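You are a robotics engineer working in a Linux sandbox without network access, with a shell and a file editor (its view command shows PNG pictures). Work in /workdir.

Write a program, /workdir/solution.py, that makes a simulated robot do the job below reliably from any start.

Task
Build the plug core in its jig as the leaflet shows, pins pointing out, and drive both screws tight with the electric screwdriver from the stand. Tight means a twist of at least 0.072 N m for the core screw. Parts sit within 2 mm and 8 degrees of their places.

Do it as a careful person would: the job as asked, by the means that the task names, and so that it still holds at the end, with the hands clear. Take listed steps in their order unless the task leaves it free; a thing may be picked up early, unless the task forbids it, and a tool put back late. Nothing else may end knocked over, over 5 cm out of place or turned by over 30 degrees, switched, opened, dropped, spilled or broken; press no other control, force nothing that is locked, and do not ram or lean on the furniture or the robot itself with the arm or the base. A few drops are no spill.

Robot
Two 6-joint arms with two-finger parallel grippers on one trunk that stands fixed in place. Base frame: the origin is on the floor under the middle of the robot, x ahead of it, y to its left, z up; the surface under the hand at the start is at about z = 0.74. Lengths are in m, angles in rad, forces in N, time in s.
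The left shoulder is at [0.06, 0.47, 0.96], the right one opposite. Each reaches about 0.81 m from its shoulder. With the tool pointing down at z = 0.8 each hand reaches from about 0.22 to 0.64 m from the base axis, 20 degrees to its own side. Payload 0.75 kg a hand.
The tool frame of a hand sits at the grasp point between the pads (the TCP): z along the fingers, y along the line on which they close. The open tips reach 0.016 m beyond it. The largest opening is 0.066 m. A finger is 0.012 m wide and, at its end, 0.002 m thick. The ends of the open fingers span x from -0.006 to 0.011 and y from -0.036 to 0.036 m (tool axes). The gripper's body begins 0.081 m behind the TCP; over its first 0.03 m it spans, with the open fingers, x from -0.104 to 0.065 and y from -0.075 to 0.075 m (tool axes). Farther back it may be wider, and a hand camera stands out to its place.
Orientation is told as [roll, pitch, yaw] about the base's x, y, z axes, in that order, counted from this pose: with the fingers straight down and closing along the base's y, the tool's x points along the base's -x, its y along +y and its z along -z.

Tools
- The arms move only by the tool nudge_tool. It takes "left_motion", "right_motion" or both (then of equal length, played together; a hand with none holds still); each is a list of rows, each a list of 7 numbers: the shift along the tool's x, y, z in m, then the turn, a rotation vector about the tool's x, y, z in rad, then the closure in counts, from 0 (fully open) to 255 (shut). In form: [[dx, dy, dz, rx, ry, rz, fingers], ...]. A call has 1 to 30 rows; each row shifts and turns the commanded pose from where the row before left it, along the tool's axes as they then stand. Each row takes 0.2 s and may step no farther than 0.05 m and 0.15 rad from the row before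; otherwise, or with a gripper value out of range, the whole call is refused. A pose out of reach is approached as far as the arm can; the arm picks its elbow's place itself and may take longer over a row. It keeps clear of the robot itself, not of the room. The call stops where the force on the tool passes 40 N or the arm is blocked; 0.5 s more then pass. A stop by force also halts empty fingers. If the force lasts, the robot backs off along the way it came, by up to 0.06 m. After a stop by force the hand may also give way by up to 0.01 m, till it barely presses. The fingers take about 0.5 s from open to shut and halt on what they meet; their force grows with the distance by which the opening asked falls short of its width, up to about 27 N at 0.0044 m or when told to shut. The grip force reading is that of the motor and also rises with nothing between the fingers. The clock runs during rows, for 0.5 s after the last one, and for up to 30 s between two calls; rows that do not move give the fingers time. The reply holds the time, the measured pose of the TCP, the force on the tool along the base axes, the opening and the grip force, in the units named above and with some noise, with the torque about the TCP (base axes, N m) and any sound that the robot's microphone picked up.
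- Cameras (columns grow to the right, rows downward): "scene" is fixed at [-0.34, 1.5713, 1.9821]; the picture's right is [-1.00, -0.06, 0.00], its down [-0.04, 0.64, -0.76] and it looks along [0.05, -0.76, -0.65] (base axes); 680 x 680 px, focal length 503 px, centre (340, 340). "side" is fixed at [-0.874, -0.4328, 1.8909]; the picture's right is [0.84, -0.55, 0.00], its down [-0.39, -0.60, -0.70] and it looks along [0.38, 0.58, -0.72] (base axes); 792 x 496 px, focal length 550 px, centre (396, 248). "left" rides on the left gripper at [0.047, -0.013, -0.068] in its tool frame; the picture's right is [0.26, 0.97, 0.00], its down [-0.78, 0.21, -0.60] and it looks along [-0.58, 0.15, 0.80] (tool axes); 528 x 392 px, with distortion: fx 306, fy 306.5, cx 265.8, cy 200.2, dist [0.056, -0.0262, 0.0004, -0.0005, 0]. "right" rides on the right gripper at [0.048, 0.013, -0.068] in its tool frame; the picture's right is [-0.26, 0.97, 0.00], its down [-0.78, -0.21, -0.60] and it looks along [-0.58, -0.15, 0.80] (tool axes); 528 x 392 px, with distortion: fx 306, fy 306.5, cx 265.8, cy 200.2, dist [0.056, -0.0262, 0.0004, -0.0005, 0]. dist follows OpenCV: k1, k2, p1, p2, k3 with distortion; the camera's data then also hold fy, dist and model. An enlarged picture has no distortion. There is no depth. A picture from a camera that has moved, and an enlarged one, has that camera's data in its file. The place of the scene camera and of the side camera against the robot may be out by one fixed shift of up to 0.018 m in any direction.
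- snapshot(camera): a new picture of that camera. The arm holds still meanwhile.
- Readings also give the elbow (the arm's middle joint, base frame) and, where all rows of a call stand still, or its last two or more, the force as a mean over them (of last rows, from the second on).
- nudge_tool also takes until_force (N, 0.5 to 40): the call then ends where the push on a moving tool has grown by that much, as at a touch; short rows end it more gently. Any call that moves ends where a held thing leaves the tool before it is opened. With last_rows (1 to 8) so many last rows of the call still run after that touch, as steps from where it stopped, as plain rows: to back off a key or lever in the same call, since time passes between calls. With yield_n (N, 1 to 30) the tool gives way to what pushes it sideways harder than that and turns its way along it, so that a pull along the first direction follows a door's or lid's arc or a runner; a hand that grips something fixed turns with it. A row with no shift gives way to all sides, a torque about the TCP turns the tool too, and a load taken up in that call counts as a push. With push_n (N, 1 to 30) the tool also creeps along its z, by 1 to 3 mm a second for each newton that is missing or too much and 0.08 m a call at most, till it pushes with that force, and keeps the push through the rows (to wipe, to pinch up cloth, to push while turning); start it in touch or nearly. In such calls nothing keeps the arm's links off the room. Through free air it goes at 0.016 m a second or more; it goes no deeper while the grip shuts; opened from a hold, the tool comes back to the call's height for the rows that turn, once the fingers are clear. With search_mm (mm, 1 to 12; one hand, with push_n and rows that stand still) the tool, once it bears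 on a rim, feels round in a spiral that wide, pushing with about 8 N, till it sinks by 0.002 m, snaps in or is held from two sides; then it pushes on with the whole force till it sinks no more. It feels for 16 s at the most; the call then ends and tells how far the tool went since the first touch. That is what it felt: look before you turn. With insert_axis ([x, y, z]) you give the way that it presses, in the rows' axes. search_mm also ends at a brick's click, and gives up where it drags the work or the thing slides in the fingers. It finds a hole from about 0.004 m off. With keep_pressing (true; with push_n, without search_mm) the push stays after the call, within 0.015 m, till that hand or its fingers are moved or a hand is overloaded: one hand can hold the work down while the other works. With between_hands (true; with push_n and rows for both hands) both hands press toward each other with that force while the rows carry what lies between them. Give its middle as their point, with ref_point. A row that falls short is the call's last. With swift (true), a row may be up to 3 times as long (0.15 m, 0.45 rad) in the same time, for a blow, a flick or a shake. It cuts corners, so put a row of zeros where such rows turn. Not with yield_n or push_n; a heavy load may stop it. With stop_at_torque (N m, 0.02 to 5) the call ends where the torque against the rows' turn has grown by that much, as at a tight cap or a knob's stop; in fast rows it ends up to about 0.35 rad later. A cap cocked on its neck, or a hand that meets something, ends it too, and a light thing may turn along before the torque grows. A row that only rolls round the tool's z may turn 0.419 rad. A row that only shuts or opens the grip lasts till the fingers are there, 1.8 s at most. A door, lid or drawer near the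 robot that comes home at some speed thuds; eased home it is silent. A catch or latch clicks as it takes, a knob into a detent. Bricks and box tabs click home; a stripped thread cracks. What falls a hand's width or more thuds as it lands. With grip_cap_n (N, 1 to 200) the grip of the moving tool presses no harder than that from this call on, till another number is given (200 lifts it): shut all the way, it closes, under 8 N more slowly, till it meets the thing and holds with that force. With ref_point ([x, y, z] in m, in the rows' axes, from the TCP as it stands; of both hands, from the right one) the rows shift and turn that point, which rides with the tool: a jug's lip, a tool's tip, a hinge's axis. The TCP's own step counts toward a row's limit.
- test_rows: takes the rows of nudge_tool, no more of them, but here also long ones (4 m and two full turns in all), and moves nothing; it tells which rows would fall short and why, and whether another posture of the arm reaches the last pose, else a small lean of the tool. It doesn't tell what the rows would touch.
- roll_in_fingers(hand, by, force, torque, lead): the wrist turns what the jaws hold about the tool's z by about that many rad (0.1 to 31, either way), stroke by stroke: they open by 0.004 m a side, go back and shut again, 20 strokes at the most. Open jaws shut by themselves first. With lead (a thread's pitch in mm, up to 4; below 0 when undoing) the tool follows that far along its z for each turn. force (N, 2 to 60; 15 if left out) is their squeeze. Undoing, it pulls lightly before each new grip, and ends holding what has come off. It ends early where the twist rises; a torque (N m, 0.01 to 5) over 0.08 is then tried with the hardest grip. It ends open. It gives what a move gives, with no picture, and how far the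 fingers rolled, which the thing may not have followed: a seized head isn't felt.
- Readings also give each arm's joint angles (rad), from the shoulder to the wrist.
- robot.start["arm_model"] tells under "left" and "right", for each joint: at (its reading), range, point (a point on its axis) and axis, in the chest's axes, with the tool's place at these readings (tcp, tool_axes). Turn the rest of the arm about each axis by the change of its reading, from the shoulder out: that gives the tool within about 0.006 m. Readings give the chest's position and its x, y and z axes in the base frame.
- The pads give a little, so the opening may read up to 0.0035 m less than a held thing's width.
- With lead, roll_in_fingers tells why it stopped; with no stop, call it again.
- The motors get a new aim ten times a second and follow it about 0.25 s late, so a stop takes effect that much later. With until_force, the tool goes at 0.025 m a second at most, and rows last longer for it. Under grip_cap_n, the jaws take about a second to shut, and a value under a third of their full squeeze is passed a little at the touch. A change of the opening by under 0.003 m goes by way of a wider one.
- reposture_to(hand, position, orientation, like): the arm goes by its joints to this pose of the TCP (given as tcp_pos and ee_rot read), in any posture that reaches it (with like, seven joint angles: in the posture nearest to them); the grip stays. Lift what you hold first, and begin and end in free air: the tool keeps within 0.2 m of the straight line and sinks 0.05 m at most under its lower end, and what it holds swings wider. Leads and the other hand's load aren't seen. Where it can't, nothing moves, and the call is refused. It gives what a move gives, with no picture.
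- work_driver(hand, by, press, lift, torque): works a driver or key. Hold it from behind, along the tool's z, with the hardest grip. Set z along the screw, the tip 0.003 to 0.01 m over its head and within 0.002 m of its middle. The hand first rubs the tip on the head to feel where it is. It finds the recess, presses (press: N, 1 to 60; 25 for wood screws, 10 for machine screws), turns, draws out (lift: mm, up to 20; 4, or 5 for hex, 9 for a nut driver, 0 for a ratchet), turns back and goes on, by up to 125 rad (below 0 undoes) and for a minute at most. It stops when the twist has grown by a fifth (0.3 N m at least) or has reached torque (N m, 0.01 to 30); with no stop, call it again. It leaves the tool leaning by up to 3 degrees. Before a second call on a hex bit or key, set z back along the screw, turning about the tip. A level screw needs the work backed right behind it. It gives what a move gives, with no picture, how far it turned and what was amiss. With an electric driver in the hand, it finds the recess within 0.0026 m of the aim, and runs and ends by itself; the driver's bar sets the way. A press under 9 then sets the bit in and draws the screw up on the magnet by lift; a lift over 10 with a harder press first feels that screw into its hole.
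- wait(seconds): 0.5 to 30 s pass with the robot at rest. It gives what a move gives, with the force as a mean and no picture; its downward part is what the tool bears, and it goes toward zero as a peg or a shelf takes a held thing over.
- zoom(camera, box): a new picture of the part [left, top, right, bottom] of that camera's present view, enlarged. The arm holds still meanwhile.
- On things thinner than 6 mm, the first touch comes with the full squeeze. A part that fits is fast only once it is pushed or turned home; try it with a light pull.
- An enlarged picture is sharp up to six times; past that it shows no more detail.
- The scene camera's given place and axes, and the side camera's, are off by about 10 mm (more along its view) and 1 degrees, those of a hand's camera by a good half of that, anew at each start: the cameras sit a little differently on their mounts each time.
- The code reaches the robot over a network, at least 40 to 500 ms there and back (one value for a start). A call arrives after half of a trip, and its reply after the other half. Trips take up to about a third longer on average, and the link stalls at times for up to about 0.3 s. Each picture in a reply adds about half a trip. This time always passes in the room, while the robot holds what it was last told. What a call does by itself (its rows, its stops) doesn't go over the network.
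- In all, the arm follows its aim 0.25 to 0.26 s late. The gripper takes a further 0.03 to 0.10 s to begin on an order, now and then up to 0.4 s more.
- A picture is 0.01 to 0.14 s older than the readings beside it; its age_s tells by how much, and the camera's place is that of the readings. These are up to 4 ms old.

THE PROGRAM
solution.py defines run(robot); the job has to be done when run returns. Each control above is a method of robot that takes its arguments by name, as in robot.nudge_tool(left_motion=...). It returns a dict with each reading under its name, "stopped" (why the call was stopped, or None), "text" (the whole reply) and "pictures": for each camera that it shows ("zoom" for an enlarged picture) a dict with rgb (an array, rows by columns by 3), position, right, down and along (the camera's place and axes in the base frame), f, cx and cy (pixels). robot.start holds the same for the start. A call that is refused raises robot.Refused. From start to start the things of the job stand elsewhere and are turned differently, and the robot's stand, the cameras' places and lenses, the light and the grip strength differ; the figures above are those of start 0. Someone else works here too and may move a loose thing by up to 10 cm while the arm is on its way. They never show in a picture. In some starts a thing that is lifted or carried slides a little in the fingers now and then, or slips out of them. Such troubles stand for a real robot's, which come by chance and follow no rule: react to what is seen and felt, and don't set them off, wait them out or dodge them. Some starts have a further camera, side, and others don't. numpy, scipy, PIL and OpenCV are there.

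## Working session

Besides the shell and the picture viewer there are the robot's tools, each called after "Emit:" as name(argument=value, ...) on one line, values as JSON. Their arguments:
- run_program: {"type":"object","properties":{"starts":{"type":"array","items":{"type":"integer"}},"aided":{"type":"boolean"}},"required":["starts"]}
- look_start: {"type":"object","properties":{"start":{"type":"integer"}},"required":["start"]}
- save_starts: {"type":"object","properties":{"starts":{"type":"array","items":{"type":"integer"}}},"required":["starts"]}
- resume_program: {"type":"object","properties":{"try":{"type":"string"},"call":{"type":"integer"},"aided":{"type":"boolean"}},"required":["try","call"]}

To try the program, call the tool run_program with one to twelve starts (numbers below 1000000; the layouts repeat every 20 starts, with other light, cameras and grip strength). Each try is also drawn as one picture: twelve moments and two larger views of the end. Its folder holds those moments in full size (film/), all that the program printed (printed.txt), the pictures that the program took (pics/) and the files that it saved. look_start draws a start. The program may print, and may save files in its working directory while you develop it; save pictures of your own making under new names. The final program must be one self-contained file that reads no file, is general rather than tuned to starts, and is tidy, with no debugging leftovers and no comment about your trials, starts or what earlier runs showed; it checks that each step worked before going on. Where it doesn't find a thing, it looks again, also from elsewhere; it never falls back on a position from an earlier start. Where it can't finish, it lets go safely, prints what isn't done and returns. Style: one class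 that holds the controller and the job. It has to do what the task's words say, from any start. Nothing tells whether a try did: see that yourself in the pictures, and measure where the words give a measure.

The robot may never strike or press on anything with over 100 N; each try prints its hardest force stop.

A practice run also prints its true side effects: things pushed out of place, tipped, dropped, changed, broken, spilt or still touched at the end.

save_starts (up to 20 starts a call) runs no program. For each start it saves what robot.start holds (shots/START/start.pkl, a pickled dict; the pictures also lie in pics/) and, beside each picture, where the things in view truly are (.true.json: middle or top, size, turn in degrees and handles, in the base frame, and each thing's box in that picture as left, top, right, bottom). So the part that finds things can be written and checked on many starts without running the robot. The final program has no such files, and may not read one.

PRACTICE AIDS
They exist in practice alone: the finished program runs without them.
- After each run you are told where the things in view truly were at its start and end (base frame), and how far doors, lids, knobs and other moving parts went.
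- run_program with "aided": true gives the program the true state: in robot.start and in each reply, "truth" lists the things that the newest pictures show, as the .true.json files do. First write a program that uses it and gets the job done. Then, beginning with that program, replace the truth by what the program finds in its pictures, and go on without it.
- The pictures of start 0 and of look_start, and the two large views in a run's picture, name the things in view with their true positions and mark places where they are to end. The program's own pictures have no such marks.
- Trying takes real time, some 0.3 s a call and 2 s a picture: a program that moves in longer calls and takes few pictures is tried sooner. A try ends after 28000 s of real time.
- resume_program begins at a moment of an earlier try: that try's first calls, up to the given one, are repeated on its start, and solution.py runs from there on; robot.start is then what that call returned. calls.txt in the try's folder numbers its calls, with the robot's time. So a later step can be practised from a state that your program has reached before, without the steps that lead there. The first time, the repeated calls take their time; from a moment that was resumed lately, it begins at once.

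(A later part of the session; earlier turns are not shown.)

Emit:
run_program(starts=[320,321,322,323,324,325,326,327,328,329,330,331], aided=true)

```text
start 320: the program ran to its end; ended at 363 s after 238 calls; force stops 0; side effects: none; picture: runs/063_start320/film.png
truly, at the start (base frame, m): core shell middle [0.313, 0.408, 0.75], turned -3.0 degrees; core cover middle [0.378, 0.303, 0.752], turned 104.0 degrees; contact fork middle [0.329, 0.112, 0.752], turned -96.0 degrees; contact fork middle [0.323, 0.061, 0.752], turned -96.0 degrees; divider middle [0.318, 0.007, 0.752], turned -96.0 degrees; prong carrier middle [0.281, 0.078, 0.752], turned -96.0 degrees; shell tray middle [0.345, 0.354, 0.747], turned -74.0 degrees; electric cross screwdriver middle [0.489, -0.08, 0.899], turned -90.0 degrees; way bar (green end pushed in: it drives in; red: o middle [0.484, -0.08, 0.848], slid to 0.005 (shut -0.005, open 0.005); core parts holder middle [0.301, 0.063, 0.745], turned -96.0 degrees; electric cross screwdriver shaft middle [0.49, -0.08, 0.795], turned to 0.0 degrees (shut 0.0, open 360.0); safety shutter middle [0.39, 0.607, 0.75], turned -90.0 degrees; cord inlet middle [0.325, 0.607, 0.755], turned -90.0 degrees; socket face middle [0.459, 0.607, 0.75], turned -90.0 degrees; core leaflet middle [0.667, 0.237, 0.873], turned -107.0 degrees; rocker switch middle [0.325, 0.665, 0.765], turned -90.0 degrees
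truly, at the end (base frame, m): core shell middle [0.42, 0.135, 0.758], turned -90.0 degrees; core cover middle [0.42, 0.136, 0.768], turned -90.0 degrees; prong carrier middle [0.281, 0.078, 0.752], turned -96.0 degrees; core parts holder middle [0.301, 0.063, 0.745], turned -96.0 degrees; shell tray middle [0.345, 0.354, 0.747], turned -74.0 degrees; electric cross screwdriver middle [0.489, -0.08, 0.899], turned -90.0 degrees; core leaflet middle [0.667, 0.237, 0.873], turned -107.0 degrees; gasket middle [0.448, -0.692, 0.747], turned -90.0 degrees; housing tray middle [0.49, -0.65, 0.747], turned -90.0 degrees; plug shroud middle [0.531, -0.693, 0.77], turned -90.0 degrees
truly, parts that move: way bar (green end pushed in: it drives in; red: o slides from -5 (shut) to 5 (open) mm: 5 at the start, 5 to 5 on the way, 5 at the end; electric cross screwdriver shaft turns from 0 (shut) to 360 (open) degrees: 0 at the start, 0 to 0 on the way, 0 at the end
Mishap: dropped shell
Mishap: dropped cover
{'shell', 'cover'}

start 321: the program ran to its end; ended at 582 s after 317 calls; force stops 0; side effects: none; picture: runs/063_start321/film.png
truly, at the start (base frame, m): core shell middle [0.449, 0.352, 0.75], turned -117.0 degrees; core cover middle [0.398, 0.282, 0.752], turned -112.0 degrees; contact fork middle [0.392, 0.044, 0.752], turned -84.0 degrees; contact fork middle [0.397, -0.008, 0.752], turned -84.0 degrees; divider middle [0.403, -0.062, 0.752], turned -84.0 degrees; thermal cutout middle [0.576, 0.27, 0.748], turned -86.0 degrees; prong carrier middle [0.352, 0.001, 0.752], turned -84.0 degrees; core screw middle [0.357, -0.044, 0.755], turned -84.0 degrees; core screw middle [0.36, -0.076, 0.755], turned -84.0 degrees; electric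 cross screwdriver middle [0.589, -0.08, 0.899], turned -90.0 degrees; core parts holder middle [0.375, -0.01, 0.745], turned -84.0 degrees; way bar (green end pushed in: it drives in; red: o middle [0.584, -0.08, 0.848], slid to 0.005 (shut -0.005, open 0.005); shell tray middle [0.416, 0.326, 0.747], turned -112.0 degrees; electric cross screwdriver shaft middle [0.59, -0.08, 0.795], turned to 0.0 degrees (shut 0.0, open 360.0); core leaflet middle [0.72, 0.229, 0.873], turned -89.0 degrees; cord inlet middle [0.425, 0.607, 0.755], turned -90.0 degrees
truly, at the end (base frame, m): core shell middle [0.52, 0.135, 0.758], turned -90.0 degrees; core cover middle [0.52, 0.136, 0.768], turned -91.0 degrees; divider middle [0.403, -0.062, 0.752], turned -84.0 degrees; thermal cutout middle [0.576, 0.27, 0.748], turned -86.0 degrees; prong carrier middle [0.352, 0.001, 0.752], turned -84.0 degrees; shell tray middle [0.416, 0.326, 0.747], turned -112.0 degrees; core parts holder middle [0.375, -0.01, 0.745], turned -84.0 degrees; core leaflet middle [0.72, 0.229, 0.873], turned -89.0 degrees; electric cross screwdriver middle [0.589, -0.08, 0.899], turned -90.0 degrees; gasket middle [0.548, -0.692, 0.747], turned -90.0 degrees; housing tray middle [0.59, -0.65, 0.747], turned -90.0 degrees; plug shroud middle [0.631, -0.693, 0.77], turned -90.0 degrees
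truly, parts that move: way bar (green end pushed in: it drives in; red: o slides from -5 (shut) to 5 (open) mm: 5 at the start, 5 to 5 on the way, 5 at the end; electric cross screwdriver shaft turns from 0 (shut) to 360 (open) degrees: 0 at the start, 0 to 0 on the way, 0 at the end
Mishap: dropped shell
Mishap: dropped cover
{'cover', 'shell'}

start 322: the program ran to its end; ended at 629 s after 406 calls; force stops 0; side effects: none; picture: runs/063_start322/film.png
truly, at the start (base frame, m): core shell middle [0.426, 0.254, 0.75], turned -149.0 degrees; core cover middle [0.46, 0.173, 0.752], turned -59.0 degrees; contact fork middle [0.4, -0.082, 0.752], turned -87.0 degrees; contact fork middle [0.403, -0.134, 0.752], turned -87.0 degrees; divider middle [0.407, -0.188, 0.752], turned -87.0 degrees; thermal cutout middle [0.468, -0.263, 0.748], turned 56.0 degrees; prong carrier middle [0.359, -0.124, 0.752], turned -87.0 degrees; core screw middle [0.362, -0.169, 0.755], turned -87.0 degrees; core screw middle [0.363, -0.201, 0.755], turned -87.0 degrees; electric cross screwdriver middle [0.589, -0.23, 0.899], turned -90.0 degrees; shell tray middle [0.435, 0.214, 0.747], turned -59.0 degrees; core parts holder middle [0.382, -0.135, 0.745], turned -87.0 degrees; way bar (green end pushed in: it drives in; red: o middle [0.584, -0.23, 0.848], slid to 0.005 (shut -0.005, open 0.005)
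truly, at the end (base frame, m): core shell middle [0.52, -0.015, 0.758], turned -90.0 degrees; core cover middle [0.52, -0.014, 0.768], turned -90.0 degrees; contact fork middle [0.4, -0.082, 0.752], turned -87.0 degrees; contact fork middle [0.403, -0.134, 0.752], turned -87.0 degrees; prong carrier middle [0.359, -0.124, 0.752], turned -87.0 degrees; core parts holder middle [0.382, -0.135, 0.745], turned -87.0 degrees; way bar (green end pushed in: it drives in; red: o middle [0.584, -0.23, 0.848], slid to 0.005 (shut -0.005, open 0.005); electric cross screwdriver middle [0.589, -0.23, 0.899], turned -90.0 degrees; shell tray middle [0.435, 0.214, 0.747], turned -59.0 degrees; rocker switch middle [0.425, 0.515, 0.765], turned -90.0 degrees; surge module middle [0.425, 0.573, 0.754], turned -90.0 degrees; cord inlet middle [0.425, 0.457, 0.755], turned -90.0 degrees; core leaflet middle [0.811, 0.094, 0.873], turned -77.0 degrees; safety shutter middle [0.49, 0.515, 0.75], turned -90.0 degrees; safety shutter middle [0.49, 0.573, 0.75], turned -90.0 degrees; safety shutter middle [0.49, 0.457, 0.75], turned -90.0 degrees
truly, parts that move: way bar (green end pushed in: it drives in; red: o slides from -5 (shut) to 5 (open) mm: 5 at the start, 5 to 5 on the way, 5 at the end
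Mishap: dropped shell
Mishap: dropped cover
{'shell', 'cover'}

start 323: the program ran to its end; ended at 387 s after 244 calls; force stops 0; side effects: none; picture: runs/063_start323/film.png
truly, at the start (base frame, m): core shell middle [0.394, 0.273, 0.75], turned -95.0 degrees; core cover middle [0.379, 0.154, 0.752], turned -170.0 degrees; contact fork middle [0.343, -0.129, 0.752], turned -83.0 degrees; contact fork middle [0.35, -0.18, 0.752], turned -83.0 degrees; thermal cutout middle [0.465, 0.01, 0.748], turned 13.0 degrees; prong carrier middle [0.304, -0.173, 0.752], turned -83.0 degrees; electric cross screwdriver middle [0.439, -0.18, 0.899], turned -90.0 degrees; way bar (green end pushed in: it drives in; red: o middle [0.434, -0.18, 0.848], slid to 0.005 (shut -0.005, open 0.005); electric cross screwdriver shaft middle [0.44, -0.18, 0.795], turned to 0.0 degrees (shut 0.0, open 360.0); core parts holder middle [0.328, -0.183, 0.745], turned -83.0 degrees; shell tray middle [0.39, 0.226, 0.747], turned -95.0 degrees; core leaflet middle [0.635, -0.005, 0.873], turned -89.0 degrees
truly, at the end (base frame, m): core shell middle [0.37, 0.035, 0.758], turned -91.0 degrees; core cover middle [0.37, 0.035, 0.768], turned -92.0 degrees; contact fork middle [0.343, -0.129, 0.752], turned -83.0 degrees; contact fork middle [0.35, -0.18, 0.752], turned -83.0 degrees; thermal cutout middle [0.465, 0.01, 0.748], turned 13.0 degrees; prong carrier middle [0.304, -0.173, 0.752], turned -83.0 degrees; shell tray middle [0.39, 0.227, 0.747], turned -95.0 degrees; core parts holder middle [0.328, -0.183, 0.745], turned -83.0 degrees; electric cross screwdriver middle [0.439, -0.18, 0.899], turned -90.0 degrees; core leaflet middle [0.635, -0.005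, 0.873], turned -89.0 degrees; housing tray middle [0.44, -0.75, 0.747], turned -90.0 degrees; gasket middle [0.398, -0.792, 0.747], turned -90.0 degrees; plug shroud middle [0.481, -0.793, 0.77], turned -90.0 degrees
truly, parts that move: way bar (green end pushed in: it drives in; red: o slides from -5 (shut) to 5 (open) mm: 5 at the start, 5 to 5 on the way, 5 at the end; electric cross screwdriver shaft turns from 0 (shut) to 360 (open) degrees: 0 at the start, 0 to 0 on the way, 0 at the end
Mishap: dropped shell
Mishap: dropped cover
{'cover', 'shell'}

start 324: the program ran to its end; ended at 310 s after 148 calls; force stops 0; side effects: hc shell is still touched; picture: runs/063_start324/film.png
truly, at the start (base frame, m): core shell middle [0.292, 0.093, 0.75], turned -93.0 degrees; core cover middle [0.286, -0.002, 0.752], turned -93.0 degrees; contact fork middle [0.393, -0.173, 0.752], turned -81.0 degrees; contact fork middle [0.401, -0.225, 0.752], turned -81.0 degrees; divider middle [0.41, -0.278, 0.752], turned -81.0 degrees; prong carrier middle [0.356, -0.219, 0.752], turned -81.0 degrees; core screw middle [0.363, -0.263, 0.755], turned -81.0 degrees; core screw middle [0.368, -0.295, 0.755], turned -81.0 degrees; shell tray middle [0.289, 0.046, 0.747], turned -93.0 degrees; electric cross screwdriver middle [0.489, -0.28, 0.899], turned -90.0 degrees; way bar (green end pushed in: it drives in; red: o middle [0.484, -0.28, 0.848], slid to 0.005 (shut -0.005, open 0.005); core parts holder middle [0.38, -0.228, 0.745], turned -81.0 degrees; electric cross screwdriver shaft middle [0.49, -0.28, 0.795], turned to 0.0 degrees (shut 0.0, open 360.0); core leaflet middle [0.65, 0.12, 0.873], turned -106.0 degrees
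truly, at the end (base frame, m): core shell middle [0.328, 0.014, 1.08], turned 1.0 degrees; core cover middle [0.286, -0.002, 0.752], turned -93.0 degrees; contact fork middle [0.393, -0.173, 0.752], turned -81.0 degrees; contact fork middle [0.401, -0.225, 0.752], turned -81.0 degrees; prong carrier middle [0.356, -0.219, 0.752], turned -81.0 degrees; rocker switch middle [0.325, 0.465, 0.765], turned -90.0 degrees; surge module middle [0.325, 0.523, 0.754], turned -90.0 degrees; safety shutter middle [0.39, 0.523, 0.75], turned -90.0 degrees; cord inlet middle [0.325, 0.408, 0.755], turned -90.0 degrees; safety shutter middle [0.39, 0.465, 0.75], turned -90.0 degrees; strip parts tray middle [0.395, 0.465, 0.747], turned -90.0 degrees; socket face middle [0.459, 0.523, 0.75], turned -90.0 degrees; safety shutter middle [0.39, 0.407, 0.75], turned -90.0 degrees; socket face middle [0.459, 0.465, 0.75], turned -90.0 degrees; shell tray middle [0.289, 0.046, 0.747], turned -93.0 degrees; socket face middle [0.459, 0.407, 0.75], turned -90.0 degrees
truly, parts that move: way bar (green end pushed in: it drives in; red: o slides from -5 (shut) to 5 (open) mm: 5 at the start, 5 to 5 on the way, 5 at the end; electric cross screwdriver shaft turns from 0 (shut) to 360 (open) degrees: 0 at the start, 0 to 0 on the way, 0 at the end
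Mishap: dropped shell
    raise RuntimeError(f"the {name} cannot be set down")
RuntimeError: the shell cannot be set down

set()

start 325: the program ran to its end; ended at 770 s after 436 calls; force stops 0; side effects: none; picture: runs/063_start325/film.png
truly, at the start (base frame, m): core shell middle [0.429, 0.208, 0.75], turned 178.0 degrees; core cover middle [0.388, 0.094, 0.752], turned -105.0 degrees; contact fork middle [0.409, -0.202, 0.752], turned -78.0 degrees; contact fork middle [0.42, -0.252, 0.752], turned -78.0 degrees; divider middle [0.431, -0.305, 0.752], turned -78.0 degrees; thermal cutout middle [0.503, -0.364, 0.748], turned -55.0 degrees; prong carrier middle [0.374, -0.249, 0.752], turned -78.0 degrees; core screw middle [0.384, -0.293, 0.755], turned -78.0 degrees; core screw middle [0.39, -0.324, 0.755], turned -78.0 degrees; electric cross screwdriver middle [0.539, -0.28, 0.899], turned -90.0 degrees; way bar (green end pushed in: it drives in; red: o middle [0.534, -0.28, 0.848], slid to 0.005 (shut -0.005, open 0.005); core parts holder middle [0.398, -0.257, 0.745], turned -78.0 degrees; shell tray middle [0.401, 0.14, 0.747], turned -105.0 degrees; electric cross screwdriver shaft middle [0.54, -0.28, 0.795], turned to 0.0 degrees (shut 0.0, open 360.0); core leaflet middle [0.703, 0.034, 0.873], turned -94.0 degrees; cord inlet middle [0.375, 0.407, 0.755], turned -90.0 degrees
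truly, at the end (base frame, m): core shell middle [0.47, -0.065, 0.758], turned -90.0 degrees; core cover middle [0.47, -0.064, 0.768], turned -91.0 degrees; contact fork middle [0.409, -0.202, 0.752], turned -78.0 degrees; contact fork middle [0.42, -0.252, 0.752], turned -78.0 degrees; divider middle [0.431, -0.305, 0.752], turned -78.0 degrees; thermal cutout middle [0.503, -0.364, 0.748], turned -55.0 degrees; prong carrier middle [0.374, -0.249, 0.752], turned -78.0 degrees; core parts holder middle [0.398, -0.257, 0.745], turned -78.0 degrees; shell tray middle [0.398, 0.141, 0.747], turned -106.0 degrees; way bar (green end pushed in: it drives in; red: o middle [0.534, -0.28, 0.848], slid to 0.005 (shut -0.005, open 0.005); core leaflet middle [0.703, 0.034, 0.873], turned -94.0 degrees; electric cross screwdriver middle [0.539, -0.28, 0.899], turned -90.0 degrees; rocker switch middle [0.375, 0.465, 0.765], turned -90.0 degrees; surge module middle [0.375, 0.523, 0.754], turned -90.0 degrees; cord inlet middle [0.375, 0.407, 0.755], turned -90.0 degrees; safety shutter middle [0.44, 0.523, 0.75], turned -90.0 degrees
truly, parts that move: way bar (green end pushed in: it drives in; red: o slides from -5 (shut) to 5 (open) mm: 5 at the start, 5 to 5 on the way, 5 at the end; electric cross screwdriver shaft turns from 0 (shut) to 360 (open) degrees: 0 at the start, 0 to 0 on the way, 0 at the end
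Mishap: the fingers missed the shell
Mishap: the shell is not where it was
Mishap: dropped shell
Mishap: dropped cover
{'cover', 'shell'}

start 326: the program ran to its end; ended at 748 s after 429 calls; force stops 0; side effects: none; picture: runs/063_start326/film.png
truly, at the start (base frame, m): core shell middle [0.361, 0.267, 0.75], turned -80.0 degrees; core cover middle [0.377, 0.174, 0.752], turned -80.0 degrees; contact fork middle [0.345, -0.165, 0.752], turned -112.0 degrees; thermal cutout middle [0.409, -0.186, 0.748], turned 169.0 degrees; prong carrier middle [0.29, -0.185, 0.752], turned -112.0 degrees; electric cross screwdriver middle [0.489, -0.23, 0.899], turned -90.0 degrees; core parts holder middle [0.306, -0.205, 0.745], turned -112.0 degrees; shell tray middle [0.369, 0.221, 0.747], turned -80.0 degrees; core leaflet middle [0.642, -0.031, 0.873], turned -85.0 degrees
truly, at the end (base frame, m): core shell middle [0.42, -0.015, 0.758], turned -90.0 degrees; core cover middle [0.419, -0.014, 0.768], turned -88.0 degrees; contact fork middle [0.345, -0.165, 0.752], turned -112.0 degrees; thermal cutout middle [0.409, -0.186, 0.748], turned 169.0 degrees; prong carrier middle [0.29, -0.185, 0.752], turned -112.0 degrees; core parts holder middle [0.306, -0.205, 0.745], turned -112.0 degrees; core leaflet middle [0.642, -0.031, 0.873], turned -85.0 degrees; electric cross screwdriver middle [0.489, -0.23, 0.899], turned -90.0 degrees; shell tray middle [0.369, 0.221, 0.747], turned -80.0 degrees; rocker switch middle [0.325, 0.515, 0.765], turned -90.0 degrees; surge module middle [0.325, 0.573, 0.754], turned -90.0 degrees; cord inlet middle [0.325, 0.457, 0.755], turned -90.0 degrees; safety shutter middle [0.39, 0.515, 0.75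], turned -90.0 degrees; safety shutter middle [0.39, 0.573, 0.75], turned -90.0 degrees; safety shutter middle [0.39, 0.457, 0.75], turned -90.0 degrees; strip parts tray middle [0.395, 0.515, 0.747], turned -90.0 degrees
truly, parts that move: way bar (green end pushed in: it drives in; red: o slides from -5 (shut) to 5 (open) mm: 5 at the start, 5 to 5 on the way, 5 at the end; electric cross screwdriver shaft turns from 0 (shut) to 360 (open) degrees: 0 at the start, 0 to 0 on the way, 0 at the end
Mishap: dropped shell
Mishap: the fingers missed the shell
Mishap: the fingers missed the shell
Mishap: dropped cover
{'cover', 'shell'}

start 327: the program ran to its end; ended at 699 s after 425 calls; force stops 0; side effects: none; picture: runs/063_start327/film.png
truly, at the start (base frame, m): core shell middle [0.373, 0.324, 0.75], turned -95.0 degrees; core cover middle [0.389, 0.23, 0.752], turned 53.0 degrees; contact fork middle [0.313, -0.135, 0.752], turned -97.0 degrees; contact fork middle [0.306, -0.187, 0.752], turned -97.0 degrees; divider middle [0.299, -0.241, 0.752], turned -97.0 degrees; prong carrier middle [0.264, -0.168, 0.752], turned -97.0 degrees; electric cross screwdriver middle [0.439, -0.18, 0.899], turned -90.0 degrees; way bar (green end pushed in: it drives in; red: o middle [0.434, -0.18, 0.848], slid to 0.005 (shut -0.005, open 0.005); electric cross screwdriver shaft middle [0.44, -0.18, 0.795], turned to 0.0 degrees (shut 0.0, open 360.0); core parts holder middle [0.284, -0.184, 0.745], turned -97.0 degrees; core leaflet middle [0.615, 0.152, 0.873], turned -77.0 degrees; shell tray middle [0.369, 0.277, 0.747], turned -95.0 degrees
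truly, at the end (base frame, m): core shell middle [0.37, 0.035, 0.758], turned -90.0 degrees; core cover middle [0.371, 0.036, 0.768], turned -90.0 degrees; contact fork middle [0.313, -0.135, 0.752], turned -97.0 degrees; contact fork middle [0.306, -0.187, 0.752], turned -97.0 degrees; divider middle [0.299, -0.241, 0.752], turned -97.0 degrees; prong carrier middle [0.264, -0.168, 0.752], turned -97.0 degrees; core parts holder middle [0.284, -0.184, 0.745], turned -97.0 degrees; electric cross screwdriver middle [0.439, -0.18, 0.899], turned -90.0 degrees; shell tray middle [0.369, 0.277, 0.747], turned -95.0 degrees; core leaflet middle [0.615, 0.152, 0.873], turned -77.0 degrees; housing tray middle [0.44, -0.75, 0.747], turned -90.0 degrees; gasket middle [0.398, -0.792, 0.747], turned -90.0 degrees; plug shroud middle [0.481, -0.793, 0.77], turned -90.0 degrees
truly, parts that move: way bar (green end pushed in: it drives in; red: o slides from -5 (shut) to 5 (open) mm: 5 at the start, 5 to 5 on the way, 5 at the end; electric cross screwdriver shaft turns from 0 (shut) to 360 (open) degrees: 0 at the start, 0 to 0 on the way, 0 at the end
Mishap: dropped shell
Mishap: dropped cover
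Mishap: the fingers missed the cover
Mishap: the fingers missed the cover
{'shell', 'cover'}

start 328: the program ran to its end; ended at 446 s after 263 calls; force stops 0; side effects: none; picture: runs/063_start328/film.png
truly, at the start (base frame, m): core shell middle [0.321, 0.252, 0.75], turned -25.0 degrees; core cover middle [0.329, 0.143, 0.752], turned -45.0 degrees; contact fork middle [0.311, -0.115, 0.752], turned -98.0 degrees; electric cross screwdriver middle [0.489, -0.18, 0.899], turned -90.0 degrees; way bar (green end pushed in: it drives in; red: o middle [0.484, -0.18, 0.848], slid to 0.005 (shut -0.005, open 0.005); electric cross screwdriver shaft middle [0.49, -0.18, 0.795], turned to 0.0 degrees (shut 0.0, open 360.0); core parts holder middle [0.283, -0.163, 0.745], turned -98.0 degrees; shell tray middle [0.324, 0.188, 0.747], turned -101.0 degrees; core leaflet middle [0.662, 0.143, 0.873], turned -109.0 degrees
truly, at the end (base frame, m): core shell middle [0.42, 0.035, 0.758], turned -91.0 degrees; core cover middle [0.421, 0.036, 0.768], turned -90.0 degrees; contact fork middle [0.311, -0.115, 0.752], turned -98.0 degrees; thermal cutout middle [0.366, -0.299, 0.748], turned -48.0 degrees; shell tray middle [0.323, 0.189, 0.747], turned -102.0 degrees; electric cross screwdriver middle [0.489, -0.18, 0.899], turned -90.0 degrees; core parts holder middle [0.283, -0.163, 0.745], turned -98.0 degrees; core leaflet middle [0.662, 0.143, 0.873], turned -109.0 degrees; housing tray middle [0.49, -0.75, 0.747], turned -90.0 degrees; gasket middle [0.448, -0.792, 0.747], turned -90.0 degrees; plug shroud middle [0.531, -0.793, 0.77], turned -90.0 degrees
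truly, parts that move: way bar (green end pushed in: it drives in; red: o slides from -5 (shut) to 5 (open) mm: 5 at the start, 5 to 5 on the way, 5 at the end; electric cross screwdriver shaft turns from 0 (shut) to 360 (open) degrees: 0 at the start, 0 to 0 on the way, 0 at the end
Mishap: dropped shell
Mishap: dropped cover
{'shell', 'cover'}

start 329: the program ran to its end; ended at 1362 s after 423 calls; force stops 0; side effects: none; picture: runs/063_start329/film.png
truly, at the start (base frame, m): core shell middle [0.484, 0.32, 0.75], turned -81.0 degrees; core cover middle [0.478, 0.201, 0.752], turned 36.0 degrees; contact fork middle [0.467, -0.114, 0.752], turned -104.0 degrees; contact fork middle [0.455, -0.165, 0.752], turned -104.0 degrees; divider middle [0.442, -0.217, 0.752], turned -104.0 degrees; thermal cutout middle [0.341, 0.152, 0.748], turned 40.0 degrees; prong carrier middle [0.415, -0.141, 0.752], turned -104.0 degrees; core screw middle [0.404, -0.185, 0.755], turned -104.0 degrees; core screw middle [0.396, -0.216, 0.755], turned -104.0 degrees; electric cross screwdriver middle [0.539, -0.18, 0.899], turned -90.0 degrees; way bar (green end pushed in: it drives in; red: o middle [0.534, -0.18, 0.848], slid to 0.005 (shut -0.005, open 0.005); core parts holder middle [0.433, -0.159, 0.745], turned -104.0 degrees; shell tray middle [0.463, 0.254, 0.747], turned -101.0 degrees
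truly, at the end (base frame, m): core shell middle [0.411, 0.079, 0.754], turned 39.0 degrees; core cover middle [0.478, 0.201, 0.752], turned 36.0 degrees; contact fork middle [0.467, -0.114, 0.752], turned -104.0 degrees; contact fork middle [0.455, -0.165, 0.752], turned -104.0 degrees; divider middle [0.442, -0.217, 0.752], turned -104.0 degrees; thermal cutout middle [0.306, 0.065, 0.748], turned 21.0 degrees; prong carrier middle [0.415, -0.141, 0.752], turned -104.0 degrees; core screw middle [0.404, -0.185, 0.755], turned -104.0 degrees; core screw middle [0.396, -0.216, 0.755], turned -104.0 degrees; rocker switch middle [0.375, 0.565, 0.765], turned -90.0 degrees; cord inlet middle [0.375, 0.507, 0.755], turned -90.0 degrees; surge module middle [0.375, 0.623, 0.754], turned -90.0 degrees; safety shutter middle [0.44, 0.507, 0.75], turned -90.0 degrees; safety shutter middle [0.44, 0.565, 0.75], turned -90.0 degrees; strip parts tray middle [0.445, 0.565, 0.747], turned -90.0 degrees; safety shutter middle [0.44, 0.623, 0.75], turned -90.0 degrees
truly, parts that move: way bar (green end pushed in: it drives in; red: o slides from -5 (shut) to 5 (open) mm: 5 at the start, 5 to 5 on the way, 5 at the end; electric cross screwdriver shaft turns from 0 (shut) to 360 (open) degrees: 0 at the start, 0 to 0 on the way, 0 at the end
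Mishap: dropped shell
Mishap: the shell is nowhere to be seen
Mishap: the shell is nowhere to be seen
Mishap: the shell is not where it was
')
                               ^^^^^^^^^^^^^^^^^^^^^^^^^^^^^^^^^^^^
RuntimeError: dev time limit

set()

start 330: the program ran to its end; ended at 1066 s after 599 calls; force stops 0; side effects: none; picture: runs/063_start330/film.png
truly, at the start (base frame, m): core shell middle [0.486, 0.375, 0.75], turned -77.0 degrees; core cover middle [0.507, 0.282, 0.752], turned -77.0 degrees; contact fork middle [0.412, -0.066, 0.752], turned -116.0 degrees; contact fork middle [0.389, -0.113, 0.752], turned -116.0 degrees; divider middle [0.365, -0.161, 0.752], turned -116.0 degrees; prong carrier middle [0.355, -0.082, 0.752], turned -116.0 degrees; core screw middle [0.335, -0.122, 0.755], turned -116.0 degrees; core screw middle [0.321, -0.151, 0.755], turned -116.0 degrees; electric cross screwdriver middle [0.539, -0.13, 0.899], turned -90.0 degrees; shell tray middle [0.496, 0.329, 0.747], turned -77.0 degrees; core parts holder middle [0.369, -0.103, 0.745], turned -116.0 degrees; way bar (green end pushed in: it drives in; red: o middle [0.534, -0.13, 0.848], slid to 0.005 (shut -0.005, open 0.005); electric cross screwdriver shaft middle [0.54, -0.13, 0.795], turned to 0.0 degrees (shut 0.0, open 360.0); core leaflet middle [0.754, 0.131, 0.873], turned -72.0 degrees
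truly, at the end (base frame, m): core shell middle [0.47, 0.085, 0.758], turned -89.0 degrees; core cover middle [0.466, 0.087, 0.77], turned -87.0 degrees; contact fork middle [0.412, -0.066, 0.752], turned -116.0 degrees; contact fork middle [0.389, -0.113, 0.752], turned -116.0 degrees; divider middle [0.365, -0.161, 0.752], turned -116.0 degrees; prong carrier middle [0.355, -0.082, 0.752], turned -116.0 degrees; way bar (green end pushed in: it drives in; red: o middle [0.534, -0.13, 0.848], slid to 0.005 (shut -0.005, open 0.005); electric cross screwdriver middle [0.539, -0.13, 0.899], turned -90.0 degrees; core parts holder middle [0.369, -0.103, 0.745], turned -116.0 degrees; electric cross screwdriver shaft middle [0.54, -0.13, 0.795], turned to 0.0 degrees (shut 0.0, open 360.0); cord inlet middle [0.375, 0.557, 0.755], turned -90.0 degrees; rocker switch middle [0.375, 0.615, 0.765], turned -90.0 degrees; safety shutter middle [0.44, 0.557, 0.75], turned -90.0 degrees; surge module middle [0.375, 0.673, 0.754], turned -90.0 degrees; safety shutter middle [0.44, 0.615, 0.75], turned -90.0 degrees; strip parts tray middle [0.445, 0.615, 0.747], turned -90.0 degrees
truly, parts that move: way bar (green end pushed in: it drives in; red: o slides from -5 (shut) to 5 (open) mm: 5 at the start, 5 to 5 on the way, 5 at the end; electric cross screwdriver shaft turns from 0 (shut) to 360 (open) degrees: 0 at the start, 0 to 0 on the way, 0 at the end
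Mishap: dropped shell
Mishap: the fingers missed the shell
Mishap: the fingers missed the shell
Mishap: the fingers missed the shell
Mishap: the fingers missed the shell
Mishap: dropped cover
')
                               ^^^^^^^^^^^^^^^^^^^^^^^^^^^^^^^^^^^^
RuntimeError: dev time limit

set()

start 331: the program ran to its end; ended at 573 s after 344 calls; force stops 0; side effects: none; picture: runs/063_start331/film.png
truly, at the start (base frame, m): core shell middle [0.383, 0.268, 0.75], turned 154.0 degrees; core cover middle [0.315, 0.138, 0.752], turned -83.0 degrees; contact fork middle [0.388, -0.095, 0.752], turned -94.0 degrees; contact fork middle [0.384, -0.147, 0.752], turned -94.0 degrees; divider middle [0.38, -0.201, 0.752], turned -94.0 degrees; thermal cutout middle [0.235, -0.149, 0.748], turned -136.0 degrees; prong carrier middle [0.341, -0.131, 0.752], turned -94.0 degrees; core screw middle [0.338, -0.176, 0.755], turned -94.0 degrees; core screw middle [0.336, -0.208, 0.755], turned -94.0 degrees; electric cross screwdriver middle [0.489, -0.18, 0.899], turned -90.0 degrees; way bar (green end pushed in: it drives in; red: o middle [0.484, -0.18, 0.848], slid to 0.005 (shut -0.005, open 0.005); electric cross screwdriver shaft middle [0.49, -0.18, 0.795], turned to 0.0 degrees (shut 0.0, open 360.0); core parts holder middle [0.362, -0.146, 0.745], turned -94.0 degrees; shell tray middle [0.344, 0.204, 0.747], turned -119.0 degrees
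truly, at the end (base frame, m): core shell middle [0.42, 0.035, 0.758], turned -90.0 degrees; core cover middle [0.421, 0.036, 0.768], turned -90.0 degrees; contact fork middle [0.388, -0.095, 0.752], turned -94.0 degrees; contact fork middle [0.384, -0.147, 0.752], turned -94.0 degrees; divider middle [0.38, -0.201, 0.752], turned -94.0 degrees; thermal cutout middle [0.235, -0.149, 0.748], turned -136.0 degrees; prong carrier middle [0.341, -0.131, 0.752], turned -94.0 degrees; core screw middle [0.338, -0.176, 0.755], turned -94.0 degrees; core screw middle [0.336, -0.208, 0.755], turned -94.0 degrees; shell tray middle [0.344, 0.204, 0.747], turned -119.0 degrees; core parts holder middle [0.362, -0.146, 0.745], turned -94.0 degrees; way bar (green end pushed in: it drives in; red: o middle [0.484, -0.18, 0.848], slid to 0.005 (shut -0.005, open 0.005); electric cross screwdriver shaft middle [0.49, -0.18, 0.795], turned to 0.0 degrees (shut 0.0, open 360.0); electric cross screwdriver middle [0.489, -0.18, 0.899], turned -90.0 degrees; core leaflet middle [0.636, 0.235, 0.873], turned -93.0 degrees; housing tray middle [0.49, -0.75, 0.747], turned -90.0 degrees
truly, parts that move: way bar (green end pushed in: it drives in; red: o slides from -5 (shut) to 5 (open) mm: 5 at the start, 5 to 5 on the way, 5 at the end; electric cross screwdriver shaft turns from 0 (shut) to 360 (open) degrees: 0 at the start, 0 to 0 on the way, 0 at the end
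Mishap: dropped shell
Mishap: dropped cover
{'shell', 'cover'}
```

```bash
cd /workdir && for s in 324 325 330 329; do echo "== $s"; grep -E "DROP|PLAN|TURN|pinch|MISHAP|SITS|PUT|HOLD|MAKESH|FAILED|recognise . (shell|cover).*True" runs/063_start$s/log.txt | sed 's/np.int64//; s/np.float64//' | cut -c1-125 | head -$([ $s = 325 ] && echo 9 || echo 45); done; grep TRUTH runs/063_start329/log.txt | tail -1 | cut -c1-80;  grep TRUTH runs/063_start330/log.txt | cut -c1-90
```

```text
== 324
[15]   recognise r shell [291.11  94.92] True shell 0.97/2228 (0.1 -0.2 -1.3 | 1.5 -1.1 -19.4) 0.8s
[16]   recognise r cover [282.4   -0.84] True cover 0.87/892 (-0.3 -1.0 2.7 | 0.2 0.0 -19.4) 0.8s
[59] PLAN shell right lean 24 ((50), 0) at (290.2 97.3 743.6 | 0.0 0.0 -93.8) None 0.3s
[78]   pinch shell 50 48.9
[83] DROP shell [351.    25.77 835.67] 0.4365480888111568
[85] MISHAP dropped shell
[96]   recognise l cover [284.74  -0.98] True cover 0.92/563 (2.4 2.3 -1.1 | -0.4 0.4 -3.7) 1.3s
[102]   recognise r shell [407.26  47.93] True shell 0.82/767 (-1.0 0.0 1.9 | -0.2 0.0 -16.9) 1.8s
[102] MAKESHIFT shell
[102] PLAN shell left lean -0 ((50), 0) at (401.3 51.3 752.3 | 180.0 0.0 -62.1) None 0.4s
[119]   pinch shell 50 49.1
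[123] TURN OVER shell
[139]   pinch shell 50 48.4
[145] PUT DOWN shell
[148]   HOLD shell True (0.4 0.1 1.4 | 1.0 -1.6 1.2) tilt 91>90 true 91
[148] FAILED Traceback (most recent call last):
    log('PUT DOWN',name); super().put_down(name,hand); log(' put at',s.last_seen[name]*1000)
== 325
[16]   recognise r cover [408.57  77.02] True cover 0.90/571 (-2.2 -2.0 5.5 | 1.7 -0.6 -2.4) 0.6s
[34]   recognise l shell [424.25 207.16] True shell 0.96/2038 (2.2 -0.4 -3.3 | -0.7 -0.3 28.4) 0.7s
[87] PLAN shell left lean 36 ((50), 0) at (432.8 209.5 744.2 | 0.0 0.0 178.3) None 0.1s
[104]   pinch shell 50 56.1
[104] MISHAP the fingers missed the shell
[109] PLAN shell left lean 36 ((50), 0) at (431.4 212.2 744.4 | 0.0 0.0 178.5) None 0.2s
[113] MISHAP the shell is not where it was
[122]   recognise l shell [379.62 137.75] True shell 0.89/2145 (0.3 2.8 0.4 | -1.4 0.4 11.4) 1.2s
[123]   recognise l cover [383.84  85.75] True cover 0.94/847 (0.5 2.4 2.4 | 0.0 0.4 2.5) 1.6s
== 330
[30]   recognise l shell [477.92 369.71] True shell 0.99/2030 (-3.0 -0.1 -3.0 | 0.2 -0.8 13.1) 0.7s
[31]   recognise l cover [499.86 276.64] True cover 0.94/845 (-0.6 -0.0 -0.0 | -0.3 -0.2 -2.0) 1.0s
[96] PLAN shell left lean 0 ((50), 0) at (473.2 389.2 744.2 | 0.0 0.0 -76.2) None 0.2s
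[115]   pinch shell 50 48.8
[120] DROP shell [486.75 159.87 828.92] -0.03371433707048266
[122] MISHAP dropped shell
[140]   recognise l shell [510.47 251.13] True shell 0.90/646 (-7.8 -2.1 6.9 | -6.4 -6.9 5.0) 1.3s
[142] MAKESHIFT shell
[142] PLAN shell left lean 0 ((56), 0) at (499.7 257.8 761.1 | 175.4 -8.3 -9.7) tray 0.3s
[170]   pinch shell 56 65.9
[170] MISHAP the fingers missed the shell
[181]   recognise l cover [503.64 320.34] True cover 0.79/928 (-0.9 -0.3 2.3 | 0.4 -0.4 -10.9) 4.6s
[184]   recognise l shell [502.04 259.77] True shell 0.81/661 (-0.4 -1.4 2.0 | 3.8 0.7 -7.9) 5.4s
[184] MAKESHIFT shell
[184] PLAN shell left lean 12 ((53), 0) at (496.8 259.8 757.6 | 180.0 0.0 -7.9) None 0.3s
[203]   pinch shell 53 59.0
[203] MISHAP the fingers missed the shell
[213]   recognise l cover [496.17 311.93] True cover 0.82/876 (3.5 4.2 -7.8 | 17.8 -9.5 3.0) 4.5s
[216]   recognise l shell [503.26 257.58] True shell 0.83/714 (0.3 -1.4 1.0 | -1.1 -1.8 -14.3) 6.1s
[216] MAKESHIFT shell
[216] PLAN shell left lean 0 ((53), 0) at (497.9 257.3 757.3 | 180.0 0.0 -13.8) None 0.3s
[240]   pinch shell 53 59.1
[240] MISHAP the fingers missed the shell
[249]   recognise l shell [506.19 262.58] True shell 0.72/750 (1.0 0.5 -1.7 | 15.0 2.6 -4.6) 4.4s
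[250]   recognise l cover [500.31 312.73] True cover 0.87/901 (0.2 0.8 1.4 | 0.7 0.7 -10.8) 1.2s
[250] MAKESHIFT shell
[250] PLAN shell left lean 24 ((54), 0) at (501.5 256.3 760.4 | 173.5 7.4 -18.3) tray 0.3s
[273]   pinch shell 54 60.5
[273] MISHAP the fingers missed the shell
[284]   recognise l cover [501.22 313.6 ] True cover 0.74/914 (-0.4 0.8 -0.6 | -0.4 -0.1 -25.1) 5.4s
[287]   recognise l shell [510.38 255.94] True shell 0.90/686 (-0.7 -0.3 0.3 | 1.4 -0.7 -7.4) 1.9s
[287] MAKESHIFT shell
[287] PLAN shell left lean 12 ((50), 0) at (505.0 257.8 756.0 | 180.0 0.0 -22.3) None 0.3s
[305]   pinch shell 50 48.7
[309] TURN OVER shell
[326]   pinch shell 50 48.7
[331] PUT DOWN shell
[334]   HOLD shell True (-0.7 0.0 -0.1 | 0.4 -0.9 1.6) tilt 92>91 true 92
[360]   recognise l shell [323.24  53.48] True shell 0.77/2223 (1.0 -0.5 -3.2 | 1.5 -0.8 -15.9) 1.4s
[360] PLAN shell left lean 6 ((50), 0) at (328.8 49.7 738.9 | 0.0 0.0 149.2) None 0.2s
[378]   pinch shell 50 49.2
[408]  SITS shell True
[411]   recognise l cover [503.83 310.7 ] True cover 0.94/895 (-0.4 0.5 1.8 | 0.2 0.0 20.4) 1.4s
[411] PLAN cover left lean 0 ((50), 0) at (500.5 313.6 744.4 | 0.0 0.0 -84.6) None 0.2s
[432]   pinch cover 50 49.0
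== 329
[37]   recognise l shell [486.29 315.66] True shell 0.98/2040 (-3.2 -0.9 -3.1 | -0.3 -0.4 22.3) 0.7s
[38]   recognise l cover [480.44 194.3 ] True cover 0.89/849 (-4.1 -0.1 1.0 | -0.4 -0.5 4.0) 0.9s
[137] PLAN shell left lean 18 ((50), 0) at (484.3 326.8 743.7 | 0.0 0.0 -80.8) None 0.2s
[156]   pinch shell 50 49.0
[161] DROP shell [459.99 146.1  830.51] -0.42590340125622156
[163] MISHAP dropped shell
[170]   recognise l cover [481.45 206.94] True cover 0.86/853 (-2.7 -2.4 0.9 | -0.0 -0.2 5.3) 1.3s
[242] MISHAP the shell is nowhere to be seen
[250]   recognise l cover [482.28 206.08] True cover 0.84/839 (8.4 -5.3 -5.7 | -14.5 -13.8 -8.8) 5.1s
[325] MISHAP the shell is nowhere to be seen
[333]   recognise l cover [482.86 205.94] True cover 0.86/903 (-2.7 -0.5 0.2 | -0.8 -0.8 20.4) 1.3s
[392]   recognise r shell [487.5  -0.8] True shell 0.89/615 (-4.3 3.6 -2.0 | -12.0 3.9 -2.4) 5.7s
[392] PLAN shell left lean -38 ((24), 0) at (461.6 -11.7 747.5 | -22.6 -22.1 -41.8) jig 0.1s
[398] MISHAP the shell is not where it was
[408]   recognise r cover [482.08 210.54] True cover 0.91/775 (-4.1 -3.0 -2.6 | -16.3 9.9 20.7) 5.4s
[423] FAILED Traceback (most recent call last):
[423] TRUTH [('e shell', 411, 79, 754, 39.0, 161), ('e cover', 478, 201, 752, 36
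[122] TRUTH [('e shell', 510, 250, 755, -11.0, 170), ('e cover', 504, 305, 752, -86.0, 0),
[170] TRUTH [('e shell', 507, 251, 750, -9.0, 180), ('e cover', 504, 306, 752, -87.0, 0), 
[203] TRUTH [('e shell', 508, 249, 750, -14.0, 180), ('e cover', 504, 302, 752, -88.0, 0),
[240] TRUTH [('e shell', 511, 248, 750, -19.0, 180), ('e cover', 506, 301, 752, -87.0, 0),
[273] TRUTH [('e shell', 515, 247, 750, -23.0, 180), ('e cover', 507, 299, 752, -86.0, 0),
[408] TRUTH [('e shell', 470, 85, 758, -90.0, 0), ('e cover', 507, 302, 752, -86.0, 0), ('
[439] TRUTH [('e shell', 470, 85, 758, -90.0, 0), ('e cover', 470, 72, 769, -88.0, 10), ('
[599] TRUTH [('e shell', 470, 85, 758, -89.0, 0), ('e cover', 466, 87, 770, -87.0, 7), ('c
```

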